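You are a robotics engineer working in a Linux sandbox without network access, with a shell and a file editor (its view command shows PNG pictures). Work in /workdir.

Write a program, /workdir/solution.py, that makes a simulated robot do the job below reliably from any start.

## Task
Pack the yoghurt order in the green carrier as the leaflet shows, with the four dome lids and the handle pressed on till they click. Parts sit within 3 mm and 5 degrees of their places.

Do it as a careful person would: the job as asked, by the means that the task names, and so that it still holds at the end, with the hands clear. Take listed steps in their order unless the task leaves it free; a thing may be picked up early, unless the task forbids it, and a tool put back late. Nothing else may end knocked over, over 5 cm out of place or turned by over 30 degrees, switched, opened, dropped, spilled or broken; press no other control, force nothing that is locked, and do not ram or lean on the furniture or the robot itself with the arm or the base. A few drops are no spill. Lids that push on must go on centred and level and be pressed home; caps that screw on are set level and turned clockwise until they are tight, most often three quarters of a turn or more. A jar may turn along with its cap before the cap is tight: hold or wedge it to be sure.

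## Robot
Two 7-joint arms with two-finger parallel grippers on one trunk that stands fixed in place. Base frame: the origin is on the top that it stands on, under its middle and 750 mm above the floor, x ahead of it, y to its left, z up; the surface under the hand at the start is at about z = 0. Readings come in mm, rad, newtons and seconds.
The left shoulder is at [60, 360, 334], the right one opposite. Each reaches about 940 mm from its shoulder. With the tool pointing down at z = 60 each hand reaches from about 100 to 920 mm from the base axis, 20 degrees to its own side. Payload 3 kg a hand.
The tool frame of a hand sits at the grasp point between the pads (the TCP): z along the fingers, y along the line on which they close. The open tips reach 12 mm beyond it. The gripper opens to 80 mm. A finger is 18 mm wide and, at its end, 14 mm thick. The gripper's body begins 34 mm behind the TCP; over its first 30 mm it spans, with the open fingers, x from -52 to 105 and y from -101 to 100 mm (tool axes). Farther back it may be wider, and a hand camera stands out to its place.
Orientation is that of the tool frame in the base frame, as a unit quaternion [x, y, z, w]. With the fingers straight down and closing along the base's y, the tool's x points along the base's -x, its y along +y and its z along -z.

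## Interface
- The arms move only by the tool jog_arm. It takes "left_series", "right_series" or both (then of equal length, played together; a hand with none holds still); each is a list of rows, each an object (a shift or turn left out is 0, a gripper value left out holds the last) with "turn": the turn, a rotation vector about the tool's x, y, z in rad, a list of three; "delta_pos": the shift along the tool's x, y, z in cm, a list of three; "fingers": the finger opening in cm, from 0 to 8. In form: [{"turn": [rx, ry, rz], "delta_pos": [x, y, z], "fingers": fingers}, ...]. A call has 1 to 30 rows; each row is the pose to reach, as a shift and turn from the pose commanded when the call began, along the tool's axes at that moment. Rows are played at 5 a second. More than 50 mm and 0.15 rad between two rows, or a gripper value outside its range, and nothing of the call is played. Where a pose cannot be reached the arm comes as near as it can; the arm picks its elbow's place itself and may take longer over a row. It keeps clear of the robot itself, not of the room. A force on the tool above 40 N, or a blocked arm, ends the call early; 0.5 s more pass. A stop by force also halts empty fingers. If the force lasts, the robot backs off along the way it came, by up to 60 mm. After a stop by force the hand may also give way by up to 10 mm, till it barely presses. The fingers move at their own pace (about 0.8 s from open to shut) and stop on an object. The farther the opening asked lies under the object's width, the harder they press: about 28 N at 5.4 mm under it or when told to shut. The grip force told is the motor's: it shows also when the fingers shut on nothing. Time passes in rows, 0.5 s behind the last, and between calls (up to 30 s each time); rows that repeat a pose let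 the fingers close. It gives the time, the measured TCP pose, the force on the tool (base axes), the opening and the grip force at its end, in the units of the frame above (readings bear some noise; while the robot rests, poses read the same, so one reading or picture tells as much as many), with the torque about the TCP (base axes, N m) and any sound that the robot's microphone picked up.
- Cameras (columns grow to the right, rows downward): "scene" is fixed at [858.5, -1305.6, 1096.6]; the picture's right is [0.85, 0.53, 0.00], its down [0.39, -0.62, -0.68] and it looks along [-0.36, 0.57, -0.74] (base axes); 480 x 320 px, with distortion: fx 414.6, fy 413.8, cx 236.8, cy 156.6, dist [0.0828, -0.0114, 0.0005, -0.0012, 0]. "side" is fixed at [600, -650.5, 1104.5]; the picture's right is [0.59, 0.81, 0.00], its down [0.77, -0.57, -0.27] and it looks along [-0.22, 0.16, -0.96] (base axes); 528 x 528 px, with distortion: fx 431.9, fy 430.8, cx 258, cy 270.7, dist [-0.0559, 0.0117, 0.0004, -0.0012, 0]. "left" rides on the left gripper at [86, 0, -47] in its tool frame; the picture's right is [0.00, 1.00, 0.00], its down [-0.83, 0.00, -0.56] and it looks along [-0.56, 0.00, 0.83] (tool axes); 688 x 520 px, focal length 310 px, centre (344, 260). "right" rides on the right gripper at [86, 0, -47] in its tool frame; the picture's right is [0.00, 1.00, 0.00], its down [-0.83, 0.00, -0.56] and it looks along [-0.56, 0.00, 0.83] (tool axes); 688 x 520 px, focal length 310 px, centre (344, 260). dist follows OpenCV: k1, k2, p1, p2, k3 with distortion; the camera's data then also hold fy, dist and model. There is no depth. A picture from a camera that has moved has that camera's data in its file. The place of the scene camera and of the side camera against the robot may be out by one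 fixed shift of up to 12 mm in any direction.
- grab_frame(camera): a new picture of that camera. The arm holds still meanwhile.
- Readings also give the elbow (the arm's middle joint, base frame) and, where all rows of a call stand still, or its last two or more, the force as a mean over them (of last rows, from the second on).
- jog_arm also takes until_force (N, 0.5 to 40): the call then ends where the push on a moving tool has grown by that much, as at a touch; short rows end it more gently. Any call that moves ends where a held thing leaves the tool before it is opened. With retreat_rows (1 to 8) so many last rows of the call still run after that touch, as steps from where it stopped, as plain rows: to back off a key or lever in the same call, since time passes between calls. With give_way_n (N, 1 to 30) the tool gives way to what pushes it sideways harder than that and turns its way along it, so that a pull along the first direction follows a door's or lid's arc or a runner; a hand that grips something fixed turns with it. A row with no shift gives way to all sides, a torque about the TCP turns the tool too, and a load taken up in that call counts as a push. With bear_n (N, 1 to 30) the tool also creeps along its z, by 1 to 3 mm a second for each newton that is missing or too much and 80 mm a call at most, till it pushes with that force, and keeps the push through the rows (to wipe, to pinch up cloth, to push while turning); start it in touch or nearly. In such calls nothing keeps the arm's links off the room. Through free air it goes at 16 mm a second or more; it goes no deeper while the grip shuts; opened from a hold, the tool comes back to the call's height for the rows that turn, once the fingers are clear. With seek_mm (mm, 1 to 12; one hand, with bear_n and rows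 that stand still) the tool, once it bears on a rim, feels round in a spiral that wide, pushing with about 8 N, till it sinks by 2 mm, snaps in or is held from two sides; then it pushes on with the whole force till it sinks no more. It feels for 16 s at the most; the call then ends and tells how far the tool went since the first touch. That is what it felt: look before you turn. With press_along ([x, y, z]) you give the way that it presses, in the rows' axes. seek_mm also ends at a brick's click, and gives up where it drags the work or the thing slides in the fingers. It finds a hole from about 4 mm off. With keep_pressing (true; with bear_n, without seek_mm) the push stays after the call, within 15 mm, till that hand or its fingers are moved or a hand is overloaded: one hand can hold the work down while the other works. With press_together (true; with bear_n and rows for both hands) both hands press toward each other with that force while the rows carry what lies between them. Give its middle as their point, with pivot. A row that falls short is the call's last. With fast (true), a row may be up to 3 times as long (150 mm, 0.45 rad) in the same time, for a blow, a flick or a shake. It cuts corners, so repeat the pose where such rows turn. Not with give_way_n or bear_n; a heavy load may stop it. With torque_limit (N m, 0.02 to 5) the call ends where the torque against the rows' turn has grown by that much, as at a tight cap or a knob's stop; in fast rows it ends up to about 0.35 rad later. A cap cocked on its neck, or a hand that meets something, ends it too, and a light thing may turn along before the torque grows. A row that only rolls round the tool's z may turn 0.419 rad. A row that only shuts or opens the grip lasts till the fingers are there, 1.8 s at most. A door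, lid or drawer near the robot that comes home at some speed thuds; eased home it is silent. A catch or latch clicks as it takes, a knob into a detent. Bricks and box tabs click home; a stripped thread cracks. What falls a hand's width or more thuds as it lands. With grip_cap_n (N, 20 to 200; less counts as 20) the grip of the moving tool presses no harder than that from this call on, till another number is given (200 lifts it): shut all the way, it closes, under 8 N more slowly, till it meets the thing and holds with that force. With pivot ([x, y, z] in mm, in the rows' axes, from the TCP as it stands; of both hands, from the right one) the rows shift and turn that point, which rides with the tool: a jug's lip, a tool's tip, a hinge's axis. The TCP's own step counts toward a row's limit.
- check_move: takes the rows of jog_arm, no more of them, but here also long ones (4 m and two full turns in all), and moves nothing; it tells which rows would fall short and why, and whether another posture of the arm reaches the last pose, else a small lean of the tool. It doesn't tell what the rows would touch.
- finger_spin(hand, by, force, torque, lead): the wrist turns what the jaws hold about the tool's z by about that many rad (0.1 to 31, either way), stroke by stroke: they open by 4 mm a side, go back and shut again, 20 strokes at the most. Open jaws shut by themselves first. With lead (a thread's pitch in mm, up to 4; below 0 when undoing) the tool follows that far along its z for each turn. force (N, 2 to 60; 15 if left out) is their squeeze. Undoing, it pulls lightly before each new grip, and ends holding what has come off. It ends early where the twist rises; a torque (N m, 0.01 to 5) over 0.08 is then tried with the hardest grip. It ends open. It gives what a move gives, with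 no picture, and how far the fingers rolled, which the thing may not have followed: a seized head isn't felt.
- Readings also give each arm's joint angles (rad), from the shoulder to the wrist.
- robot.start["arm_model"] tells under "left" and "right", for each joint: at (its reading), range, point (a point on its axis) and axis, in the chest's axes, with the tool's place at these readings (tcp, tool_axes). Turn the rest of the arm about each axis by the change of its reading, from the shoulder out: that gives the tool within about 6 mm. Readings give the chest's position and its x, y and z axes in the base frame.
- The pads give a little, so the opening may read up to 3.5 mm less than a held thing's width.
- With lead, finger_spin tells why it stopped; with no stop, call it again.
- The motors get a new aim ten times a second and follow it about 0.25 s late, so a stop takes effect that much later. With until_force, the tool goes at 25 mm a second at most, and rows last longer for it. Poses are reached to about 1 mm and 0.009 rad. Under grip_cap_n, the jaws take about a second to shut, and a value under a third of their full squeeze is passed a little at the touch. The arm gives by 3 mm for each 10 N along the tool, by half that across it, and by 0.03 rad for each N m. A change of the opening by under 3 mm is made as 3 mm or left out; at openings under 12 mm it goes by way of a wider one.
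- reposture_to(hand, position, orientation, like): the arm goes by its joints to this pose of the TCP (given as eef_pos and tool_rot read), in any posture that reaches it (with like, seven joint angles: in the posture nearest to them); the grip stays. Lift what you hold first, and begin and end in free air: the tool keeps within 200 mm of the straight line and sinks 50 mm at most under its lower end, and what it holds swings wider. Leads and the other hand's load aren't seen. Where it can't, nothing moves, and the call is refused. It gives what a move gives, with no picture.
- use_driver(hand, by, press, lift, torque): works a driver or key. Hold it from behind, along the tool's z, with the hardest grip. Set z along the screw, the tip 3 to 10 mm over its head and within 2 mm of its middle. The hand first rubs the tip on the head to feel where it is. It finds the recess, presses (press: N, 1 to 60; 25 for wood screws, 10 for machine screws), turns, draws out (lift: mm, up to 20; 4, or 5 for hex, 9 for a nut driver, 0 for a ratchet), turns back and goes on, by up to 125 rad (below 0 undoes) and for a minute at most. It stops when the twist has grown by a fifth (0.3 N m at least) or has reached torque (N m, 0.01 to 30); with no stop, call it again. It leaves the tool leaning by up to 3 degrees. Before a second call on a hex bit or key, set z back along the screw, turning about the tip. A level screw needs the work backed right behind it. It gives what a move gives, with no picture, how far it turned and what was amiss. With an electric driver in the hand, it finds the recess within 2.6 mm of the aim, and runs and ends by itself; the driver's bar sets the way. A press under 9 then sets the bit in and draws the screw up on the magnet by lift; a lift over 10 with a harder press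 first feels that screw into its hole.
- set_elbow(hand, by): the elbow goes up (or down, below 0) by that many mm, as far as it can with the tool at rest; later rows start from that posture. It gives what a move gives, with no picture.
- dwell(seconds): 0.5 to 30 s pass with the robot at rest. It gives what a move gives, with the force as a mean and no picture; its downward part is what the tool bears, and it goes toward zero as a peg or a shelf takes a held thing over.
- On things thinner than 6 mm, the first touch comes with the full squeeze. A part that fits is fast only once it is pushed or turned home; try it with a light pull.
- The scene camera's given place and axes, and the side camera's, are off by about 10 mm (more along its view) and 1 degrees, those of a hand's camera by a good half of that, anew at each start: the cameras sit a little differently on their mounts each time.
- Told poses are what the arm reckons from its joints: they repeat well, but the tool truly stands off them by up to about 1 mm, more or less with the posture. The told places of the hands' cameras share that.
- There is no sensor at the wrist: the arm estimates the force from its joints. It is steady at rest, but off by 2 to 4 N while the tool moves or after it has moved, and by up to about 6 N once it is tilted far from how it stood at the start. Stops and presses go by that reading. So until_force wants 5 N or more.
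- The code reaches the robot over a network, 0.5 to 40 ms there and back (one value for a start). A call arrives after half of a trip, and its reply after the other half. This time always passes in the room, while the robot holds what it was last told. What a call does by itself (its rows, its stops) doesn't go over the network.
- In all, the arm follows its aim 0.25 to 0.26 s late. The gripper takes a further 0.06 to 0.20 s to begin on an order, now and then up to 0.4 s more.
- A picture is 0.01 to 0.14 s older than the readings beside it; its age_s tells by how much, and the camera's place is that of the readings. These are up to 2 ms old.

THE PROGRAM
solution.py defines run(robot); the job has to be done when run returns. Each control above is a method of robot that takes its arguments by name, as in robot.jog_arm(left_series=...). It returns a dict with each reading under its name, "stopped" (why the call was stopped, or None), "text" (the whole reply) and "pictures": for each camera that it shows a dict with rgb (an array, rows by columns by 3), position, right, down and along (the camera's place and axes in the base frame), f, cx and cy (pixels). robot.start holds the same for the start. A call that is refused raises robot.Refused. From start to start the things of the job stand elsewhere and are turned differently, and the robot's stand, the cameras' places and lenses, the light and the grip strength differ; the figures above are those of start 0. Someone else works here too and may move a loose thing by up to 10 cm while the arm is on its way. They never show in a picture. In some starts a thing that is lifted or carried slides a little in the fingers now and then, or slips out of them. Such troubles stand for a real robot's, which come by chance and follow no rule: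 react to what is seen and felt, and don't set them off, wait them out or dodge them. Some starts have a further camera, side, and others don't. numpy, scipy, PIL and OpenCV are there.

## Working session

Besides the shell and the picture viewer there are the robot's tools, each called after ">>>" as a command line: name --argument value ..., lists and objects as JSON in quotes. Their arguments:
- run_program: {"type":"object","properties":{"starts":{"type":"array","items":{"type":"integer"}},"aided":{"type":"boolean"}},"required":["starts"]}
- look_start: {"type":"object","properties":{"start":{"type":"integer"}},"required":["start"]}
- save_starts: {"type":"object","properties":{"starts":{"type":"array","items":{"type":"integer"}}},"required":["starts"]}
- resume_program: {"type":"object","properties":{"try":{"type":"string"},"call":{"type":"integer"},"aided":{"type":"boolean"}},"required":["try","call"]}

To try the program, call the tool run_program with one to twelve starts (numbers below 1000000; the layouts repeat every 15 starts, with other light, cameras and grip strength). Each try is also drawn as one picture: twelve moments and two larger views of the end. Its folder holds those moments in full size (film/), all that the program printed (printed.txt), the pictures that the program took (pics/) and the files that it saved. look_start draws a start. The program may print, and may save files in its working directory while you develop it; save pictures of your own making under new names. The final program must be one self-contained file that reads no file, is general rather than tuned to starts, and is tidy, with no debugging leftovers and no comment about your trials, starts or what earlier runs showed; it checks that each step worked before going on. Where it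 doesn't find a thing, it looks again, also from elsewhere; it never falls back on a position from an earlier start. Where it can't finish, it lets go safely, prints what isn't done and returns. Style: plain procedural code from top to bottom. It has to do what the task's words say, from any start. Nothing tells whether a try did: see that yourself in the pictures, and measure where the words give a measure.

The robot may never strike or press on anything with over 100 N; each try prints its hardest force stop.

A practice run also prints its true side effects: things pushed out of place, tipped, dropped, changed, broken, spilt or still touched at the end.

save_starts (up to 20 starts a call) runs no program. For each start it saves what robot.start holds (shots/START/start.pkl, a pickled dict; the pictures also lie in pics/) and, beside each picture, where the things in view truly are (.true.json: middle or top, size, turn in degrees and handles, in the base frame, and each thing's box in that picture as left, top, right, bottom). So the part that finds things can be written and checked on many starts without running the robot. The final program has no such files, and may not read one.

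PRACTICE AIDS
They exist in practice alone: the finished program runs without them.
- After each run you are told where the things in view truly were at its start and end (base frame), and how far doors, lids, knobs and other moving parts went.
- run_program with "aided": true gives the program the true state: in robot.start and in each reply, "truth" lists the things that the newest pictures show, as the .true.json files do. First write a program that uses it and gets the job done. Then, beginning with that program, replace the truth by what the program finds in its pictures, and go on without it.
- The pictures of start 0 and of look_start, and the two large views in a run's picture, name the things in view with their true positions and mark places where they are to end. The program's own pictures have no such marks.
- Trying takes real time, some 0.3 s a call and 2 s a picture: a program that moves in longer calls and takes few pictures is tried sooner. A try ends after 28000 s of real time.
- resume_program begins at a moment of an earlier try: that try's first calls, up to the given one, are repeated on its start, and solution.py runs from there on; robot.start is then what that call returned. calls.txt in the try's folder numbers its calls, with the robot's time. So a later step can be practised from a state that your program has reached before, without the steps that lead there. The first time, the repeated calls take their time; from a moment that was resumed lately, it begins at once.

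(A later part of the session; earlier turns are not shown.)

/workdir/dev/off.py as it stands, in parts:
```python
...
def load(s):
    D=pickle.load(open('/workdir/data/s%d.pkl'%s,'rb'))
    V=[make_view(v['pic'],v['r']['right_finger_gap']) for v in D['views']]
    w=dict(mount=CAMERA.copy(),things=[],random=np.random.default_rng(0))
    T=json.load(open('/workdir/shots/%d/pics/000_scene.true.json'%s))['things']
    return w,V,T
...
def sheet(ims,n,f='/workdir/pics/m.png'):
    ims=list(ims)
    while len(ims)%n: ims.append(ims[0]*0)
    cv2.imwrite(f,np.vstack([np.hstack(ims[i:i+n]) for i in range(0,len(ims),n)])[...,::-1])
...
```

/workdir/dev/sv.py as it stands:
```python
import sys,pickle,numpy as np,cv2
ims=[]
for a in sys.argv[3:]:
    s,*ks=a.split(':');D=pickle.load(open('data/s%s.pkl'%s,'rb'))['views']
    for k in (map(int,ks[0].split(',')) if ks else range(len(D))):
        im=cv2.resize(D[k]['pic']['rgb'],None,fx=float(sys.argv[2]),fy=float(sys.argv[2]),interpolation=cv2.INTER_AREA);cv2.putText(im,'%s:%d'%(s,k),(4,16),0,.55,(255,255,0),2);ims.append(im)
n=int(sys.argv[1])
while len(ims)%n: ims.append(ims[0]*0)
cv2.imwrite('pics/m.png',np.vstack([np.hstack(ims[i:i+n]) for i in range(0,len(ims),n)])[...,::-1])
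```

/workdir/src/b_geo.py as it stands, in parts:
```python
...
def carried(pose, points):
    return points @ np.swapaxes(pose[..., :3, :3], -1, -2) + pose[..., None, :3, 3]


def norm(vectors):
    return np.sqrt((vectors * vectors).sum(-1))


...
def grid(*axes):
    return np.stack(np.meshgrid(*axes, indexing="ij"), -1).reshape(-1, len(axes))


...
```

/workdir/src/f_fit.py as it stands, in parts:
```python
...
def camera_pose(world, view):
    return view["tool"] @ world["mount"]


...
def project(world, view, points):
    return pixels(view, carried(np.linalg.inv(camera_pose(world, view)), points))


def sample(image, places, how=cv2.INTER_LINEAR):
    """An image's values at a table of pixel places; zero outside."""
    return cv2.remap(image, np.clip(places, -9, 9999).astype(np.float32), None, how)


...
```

View /workdir/pics/m.png

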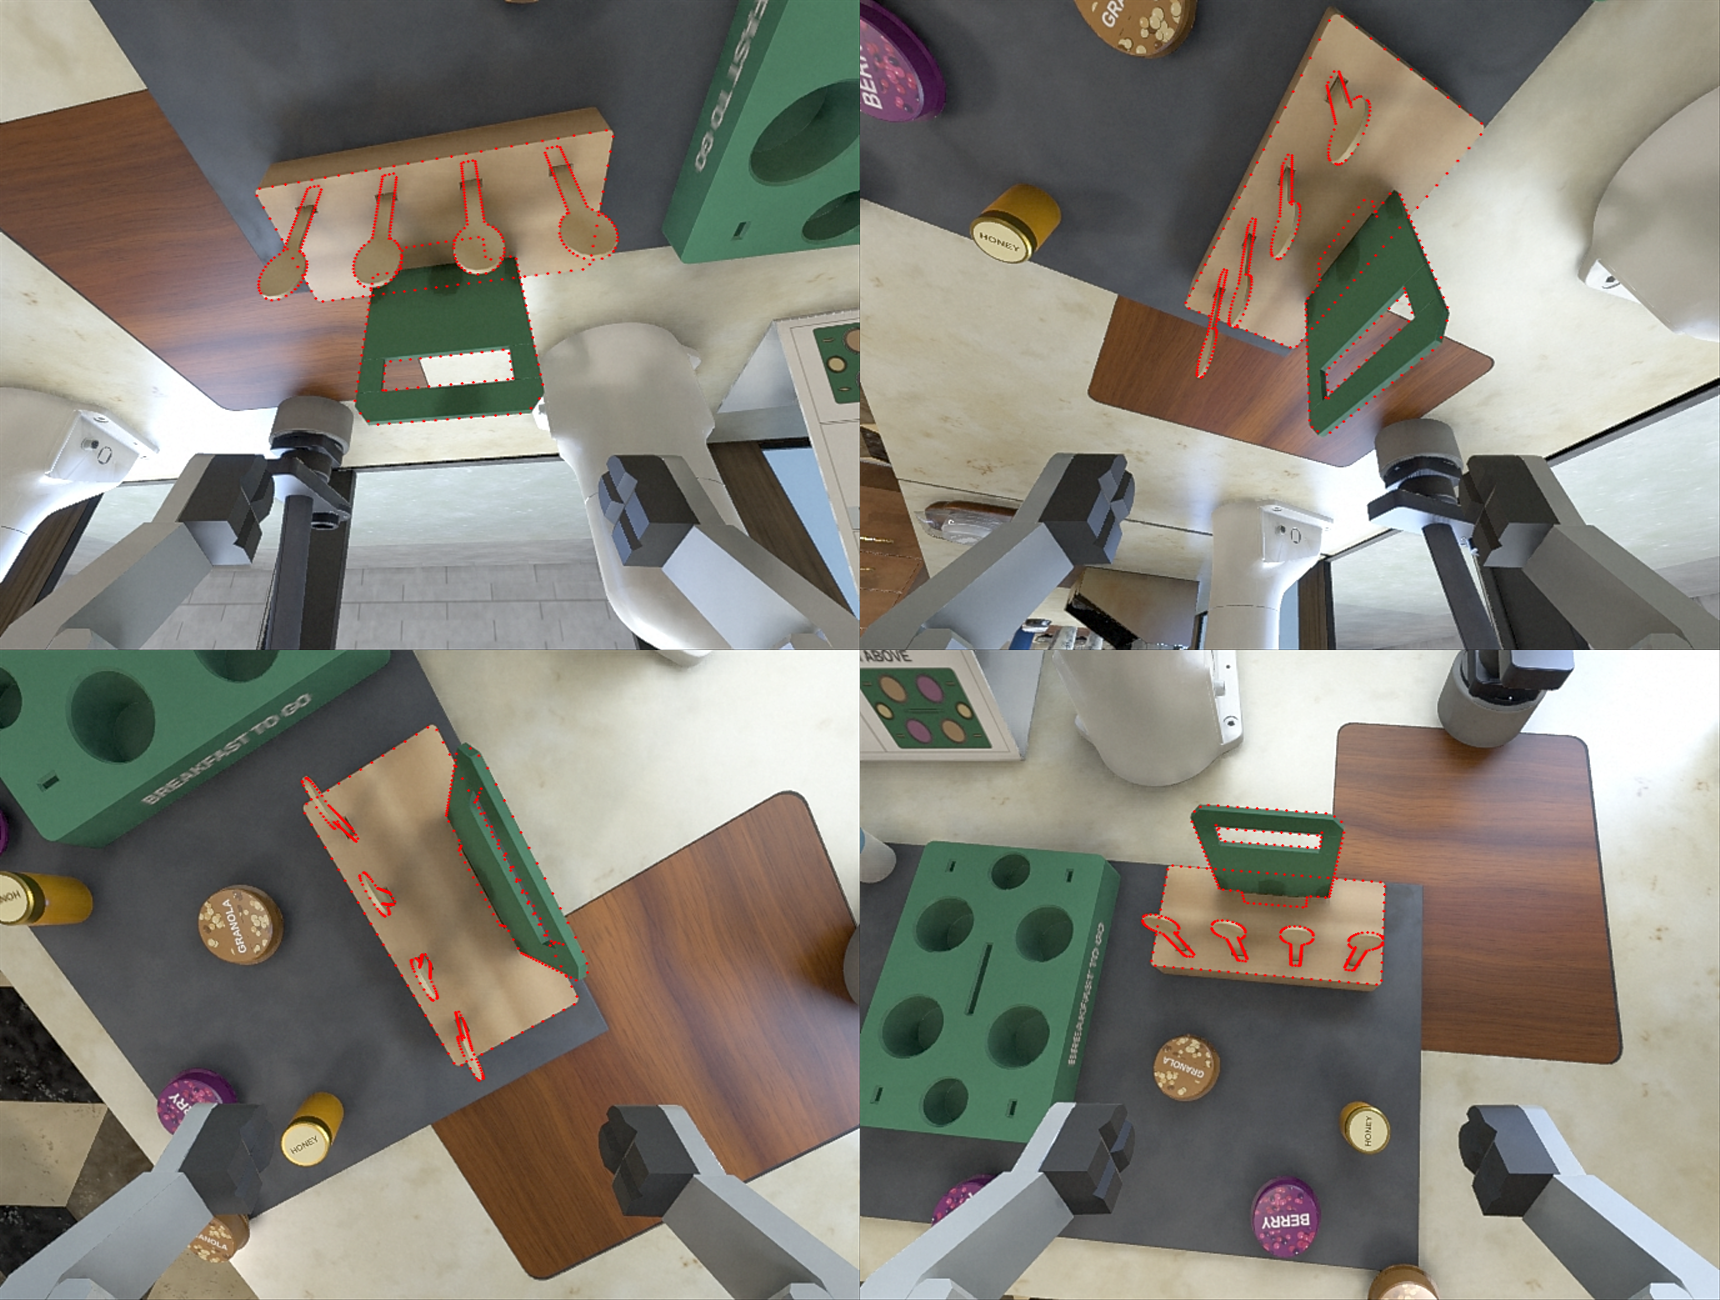

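```bash
cd /workdir; tail -22 runs/004_start0/printed.txt | cut -c1-200; python3 dev/sv.py 3 0.8 2:0,1,3 4:1,3 9:1,3 1:3 12:3
```

```text
travel [ 260.  -209.6  200. ] err [ 63.   17.3 115.9] [14.26 -3.92 45.21] q [-0.28 -1.49  1.19  3.03  1.18  1.54 -1.75] dq [ 0.25  0.6  -0.74 -0.21 -0.54 -0.33 -0.6 ] dt 3.8 real 1.0 stopped (right ha
go right [ 260.  -209.6  180. ] err [ 62.5  12.7 106.8] [11.71 -2.8  35.45] F [-2.3, 1.1, 0.6] gap 28.9 0.1 t 146.1 stopped in row 3 (right hand): the arm was blocked (upper arm on something outside);
go right [ 260.  -209.6  140. ] err [52.4  7.6 94.3] [ 7.68 -1.14 23.19] F [-0.2, 0.8, -0.3] gap 28.9 0.1 t 149.1 stopped in row 6 (right hand): the arm was blocked (upper arm on something outside); t
   pos [312.4, -201.9, 234.3] F [-0.1, 0.9, -0.3] T [0.08, -0.04, 0.09] gap 0.0 18.4 stop None ['hardest press of base, trunk or arm so far: 122 N', 'stops so far: 3'] ["right joints allow a turn abou
go right [ 260.  -209.6  200. ] err [38.3  4.  22.8] [ 5.86 -0.65 16.52] F [-1.8, 2.7, 0.4] gap 0.0 18.3 t 152.1 stopped in row 3 (right hand): the arm was blocked (upper arm on something outside); th
   pos [298.3, -205.6, 222.8] F [-1.8, 2.7, 0.4] T [-0.22, -0.23, 0.07] gap 0.0 18.3 stop stopped in row 3 (right hand): the arm was blocked (upper arm on something outside); the commanded pose is now
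travel [ 500. -220.  300.] err [-0.1  0.7  0.2] [-0.11  0.12  0.05] q [ 0.05 -0.23  0.25  2.4   0.07  0.96 -2.85] dq [ 0.02  0.   -0.02 -0.   -0.01  0.    0.  ] dt 2.2 real 0.6 None [-1.2, 2.3, 0.2]
travel [ 500. -220.  300.] err [-0.3  0.4 -0.5] [0.08 0.08 0.  ] q [ 0.13 -0.22  0.17  2.4   0.05  0.96 -1.3 ] dq [-0.06 -0.    0.06  0.    0.02  0.   -0.01] dt 2.8 real 0.8 None [0.3, 2.6, 1.2]
travel [ 363.3 -452.7  200. ] err [-0.1  0.5 -0.2] [-0.   -0.32  0.14] q [-0.31 -0.5   0.02  2.95  0.01  0.69 -1.87] dq [ 0.03 -0.   -0.03  0.   -0.02 -0.01  0.02] dt 1.6 real 0.5 None [-0.5, 2.9, 2.1
go right [ 363.3 -452.7  135. ] err [-0.2 -0.1  0.1] [ 0.    0.32 -0.02] F [0.3, 1.9, 0.5] gap 0.0 18.4 t 164.4 None []
   pos [363.1, -452.8, 135.1] F [0.3, 1.9, 0.5] T [-0.33, 0.08, 0.02] gap 0.0 18.4 stop None ['hardest press of base, trunk or arm so far: 122 N', 'stops so far: 4'] ["right joints allow a turn about 
go right [ 363.1 -452.8  125.1] err [-0.2 -0.2  0.6] [ 0.    0.32 -0.02] F [-1.1, 0.6, 1.1] gap 0.0 18.2 t 166.9 None []
   pos [362.9, -453.0, 125.7] F [-1.1, 0.6, 1.1] T [-0.09, -0.01, -0.01] gap 0.0 18.2 stop None ['hardest press of base, trunk or arm so far: 122 N', 'stops so far: 4'] ["right joints allow a turn abo
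go right [ 362.9 -453.   115.7] err [ 0.4  0.1 -0.7] [-0.08 -0.08 -0.02] F [-0.4, 1.0, 1.5] gap 0.0 18.2 t 169.4 None []
   pos [363.3, -452.9, 115.0] F [-0.4, 1.0, 1.5] T [-0.1, -0.21, 0.02] gap 0.0 18.2 stop None ['hardest press of base, trunk or arm so far: 122 N', 'stops so far: 4'] ["right joints allow a turn about
go right [ 363.3 -452.9  105. ] err [0.1 0.  0.4] [-0.08 -0.08 -0.02] F [-0.3, 1.9, 0.8] gap 0.0 18.0 t 171.9 None []
   pos [363.4, -452.9, 105.4] F [-0.3, 1.9, 0.8] T [-0.2, -0.06, 0.14] gap 0.0 18.0 stop None ['hardest press of base, trunk or arm so far: 122 N', 'stops so far: 4'] ["right joints allow a turn about
go right [ 363.4 -452.9   95.4] err [-0.3 -0.2  0.1] [-0.08 -0.08 -0.02] F [1.2, -0.1, 0.1] gap 0.0 18.3 t 174.4 None []
   pos [363.1, -453.1, 95.5] F [1.2, -0.1, 0.1] T [0.02, 0.07, -0.03] gap 0.0 18.3 stop None ['hardest press of base, trunk or arm so far: 122 N', 'stops so far: 4'] ["right joints allow a turn about 
   pos [363.1, -453.1, 95.5] F [1.1, -0.1, 0.1] T [0.03, 0.05, -0.02] gap 29.9 0.1 stop None ['hardest press of base, trunk or arm so far: 122 N', 'stops so far: 4'] ["right joints allow a turn about 
go right [ 363.3 -452.7  220. ] err [-0.3 -0.8 -0.2] [ 0.16 -0.16 -0.02] F [-1.4, 0.5, -1.0] gap 29.9 0.0 t 176.8 None []
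travel [ 480. -400.  220.] err [ 0.1 -0.4 -0.2] [0.12 0.23 0.05] q [-0.13 -0.2   0.04  2.62  0.01  0.72 -3.21] dq [ 0.06  0.   -0.06 -0.   -0.02  0.01  0.01] dt 2.6 real 0.7 None [-0.8, 2.0, 1.0]
```

View /workdir/pics/m.png

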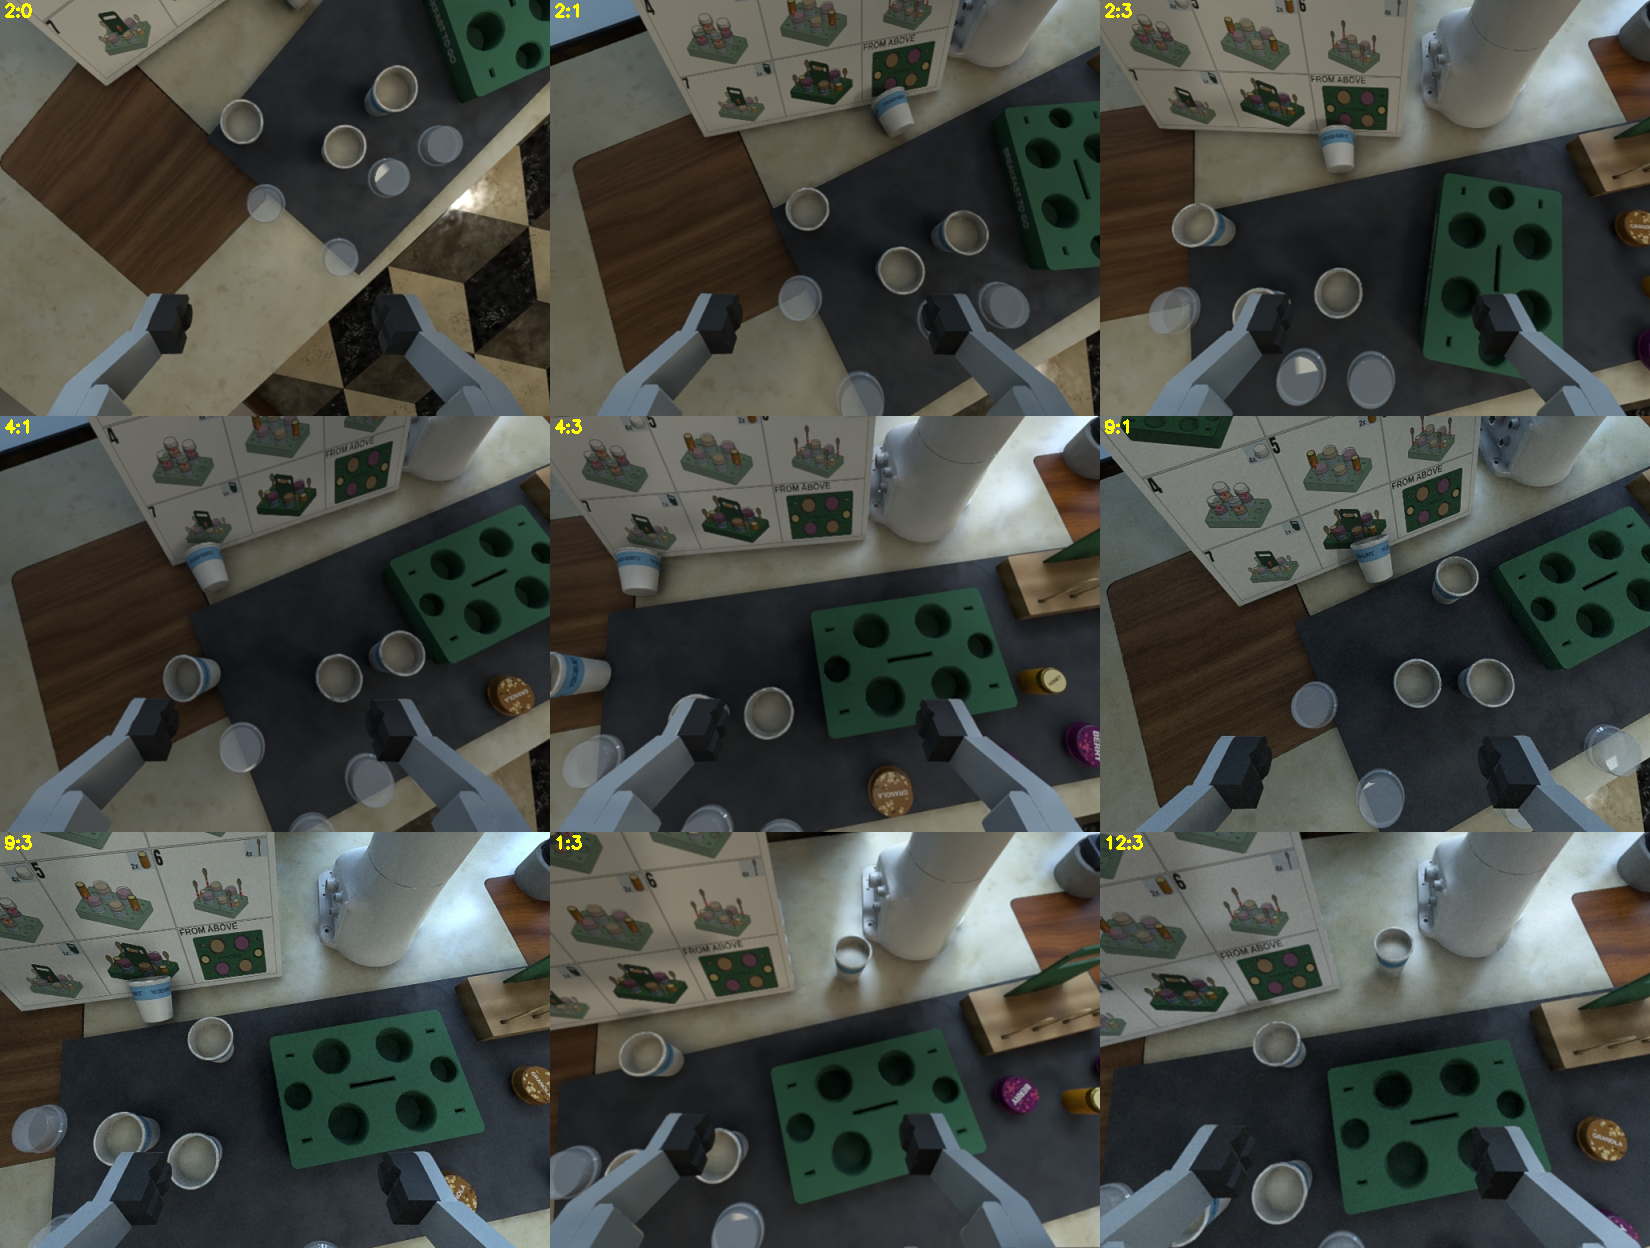

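```bash
cd /workdir; cat > dev/t11.py <<'EOF'
exec(open('dev/off.py').read())
cal=pickle.load(open('data/cal.pkl','rb'))
def triangulated(world, first, second):
    sift = cv2.SIFT_create(contrastThreshold=0.02)
    found = [sift.detectAndCompute(cv2.cvtColor(v["rgb"], cv2.COLOR_RGB2GRAY), v["free"]) for v in (first, second)]
    pairs = [a for a, b in cv2.BFMatcher().knnMatch(found[0][1], found[1][1], 2) if a.distance < 0.8 * b.distance]
    places = np.array([[found[0][0][p.queryIdx].pt, found[1][0][p.trainIdx].pt] for p in pairs]).reshape(-1, 2, 2)
    cams=[np.linalg.inv(camera_pose(world, v))[:3] for v in (first, second)]
    P = cv2.triangulatePoints(*cams, *[((places[:, i] - v["lens"][1]) / v["lens"][0]).T for i,v in enumerate((first, second))])
    P=(P[:3]/P[3]).T
    return P[norm(project(world, first, P) - places[:, 0]) < 1]
ims=[]
for s in range(15):
    w,V,T=load(s);w['mount'],c=cal[s];t0=time.time()
    P=np.vstack([triangulated(w,V[i],V[j]) for i,j in ((0,1),(1,3),(0,3))])
    P=P[(P[:,2]>15)&(P[:,2]<400)&(P[:,0]<250)&(P[:,0]>-250)&(P[:,1]<-430)]
    tri=P[w['random'].integers(len(P),size=(500,3))]
    n=np.cross(tri[:,1]-tri[:,0],tri[:,2]-tri[:,0]);n/=norm(n)[:,None]+1e-9
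    inl=(np.abs(((P-tri[:,:1])*n[:,None]).sum(-1))<3)&(norm(n)>.5)[:,None]
    Q=P[inl[inl.sum(1).argmax()]];m=Q.mean(0);n=np.linalg.svd(Q-m,full_matrices=False)[2][2];n*=np.sign(n[0])
    a=np.cross([0,0,1],n);a/=norm(a);u=np.cross(n,a);foot=m-u*m[2]/u[2]
    F=np.eye(4);F[:3]=np.c_[a,u,n,foot]
    L=carried(np.linalg.inv(F),Q)
    print(s,len(P),len(Q),'slope %.1f yaw %.1f'%(np.degrees(np.arccos(n[2])),np.degrees(np.arctan2(n[1],n[0]))),foot,L.min(0),L.max(0),'%.1f'%(time.time()-t0))
    if s in(0,1,2,4,9,12):
        G=grid(np.arange(600,-60,-2.),np.arange(-400,400,2.))[:,::-1];G=carried(F,np.c_[G,0*G[:,0]]).reshape(330,400,3)
        im=sum(sample(V[k]['rgb'],project(w,V[k],G)).astype('f') for k in (0,1,3))/(sum(sample(V[k]['free']*0+1,project(w,V[k],G)) for k in (0,1,3))[...,None]+.01)
        im=np.clip(im*1.3,0,255).astype('uint8');im[::50,:,0]=255;im[:,::50,0]=255;ims.append(cv2.resize(im,None,fx=1.4,fy=1.4))
sheet(ims,3)
EOF
python3 dev/t11.py
```

```text
0 92 58 slope 60.6 yaw 4.6 [ 139.94 -790.17    0.  ] [-121.07   20.27   -3.61] [233.92 185.11   2.99] 0.5
1 200 89 slope 59.6 yaw -0.8 [ 159.35 -804.67    0.  ] [-186.8    34.49   -3.76] [167.37 213.48   2.79] 0.5
2 134 86 slope 59.4 yaw -12.0 [  75.49 -766.19    0.  ] [-158.61   17.81   -3.81] [228.99 153.91   3.62] 0.5
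3 128 83 slope 60.6 yaw 4.5 [ 102.71 -797.45    0.  ] [-142.45   19.35   -3.34] [215.28 174.48   1.75] 0.5
4 138 83 slope 59.7 yaw -3.6 [  97.09 -754.24    0.  ] [-124.24   28.73   -3.02] [248.36 160.03   2.98] 0.5
5 117 84 slope 60.4 yaw 3.7 [ 131.33 -742.9     0.  ] [-123.84   21.75   -3.77] [226.33 185.62   2.29] 0.5
6 175 93 slope 60.6 yaw -7.4 [ 160.88 -815.15    0.  ] [-200.36   17.89   -2.83] [171.02 187.81   3.31] 0.6
7 130 74 slope 59.3 yaw 10.0 [ 156.2  -764.97    0.  ] [-120.25   19.67   -2.78] [240.2  185.56   3.94] 0.7
8 62 43 slope 60.9 yaw -10.2 [  66.28 -735.86    0.  ] [-143.62   21.55   -2.68] [227.59 149.25   3.33] 0.6
9 98 44 slope 60.1 yaw -1.2 [ 123.24 -739.32    0.  ] [-145.99   35.7    -2.75] [178.29 188.64   3.05] 0.5
10 91 66 slope 59.7 yaw -2.4 [  73.48 -790.6     0.  ] [-122.68   19.69   -2.89] [220.35 158.3    3.03] 0.5
11 164 98 slope 59.3 yaw -4.0 [ 128.83 -771.61    0.  ] [-165.28   21.08   -3.46] [199.95 192.14   3.9 ] 0.6
12 213 82 slope 58.8 yaw 5.2 [ 176.91 -797.78    0.  ] [-210.5    17.62   -3.08] [149.99 190.35   2.88] 0.7
13 46 31 slope 59.9 yaw 14.2 [ 101.56 -743.66    0.  ] [-107.59   31.98   -2.79] [233.62 190.03   1.5 ] 0.4
14 110 73 slope 59.3 yaw -8.9 [  74.73 -723.23    0.  ] [-157.89   18.75   -2.87] [191.64 160.59   2.59] 0.5
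```

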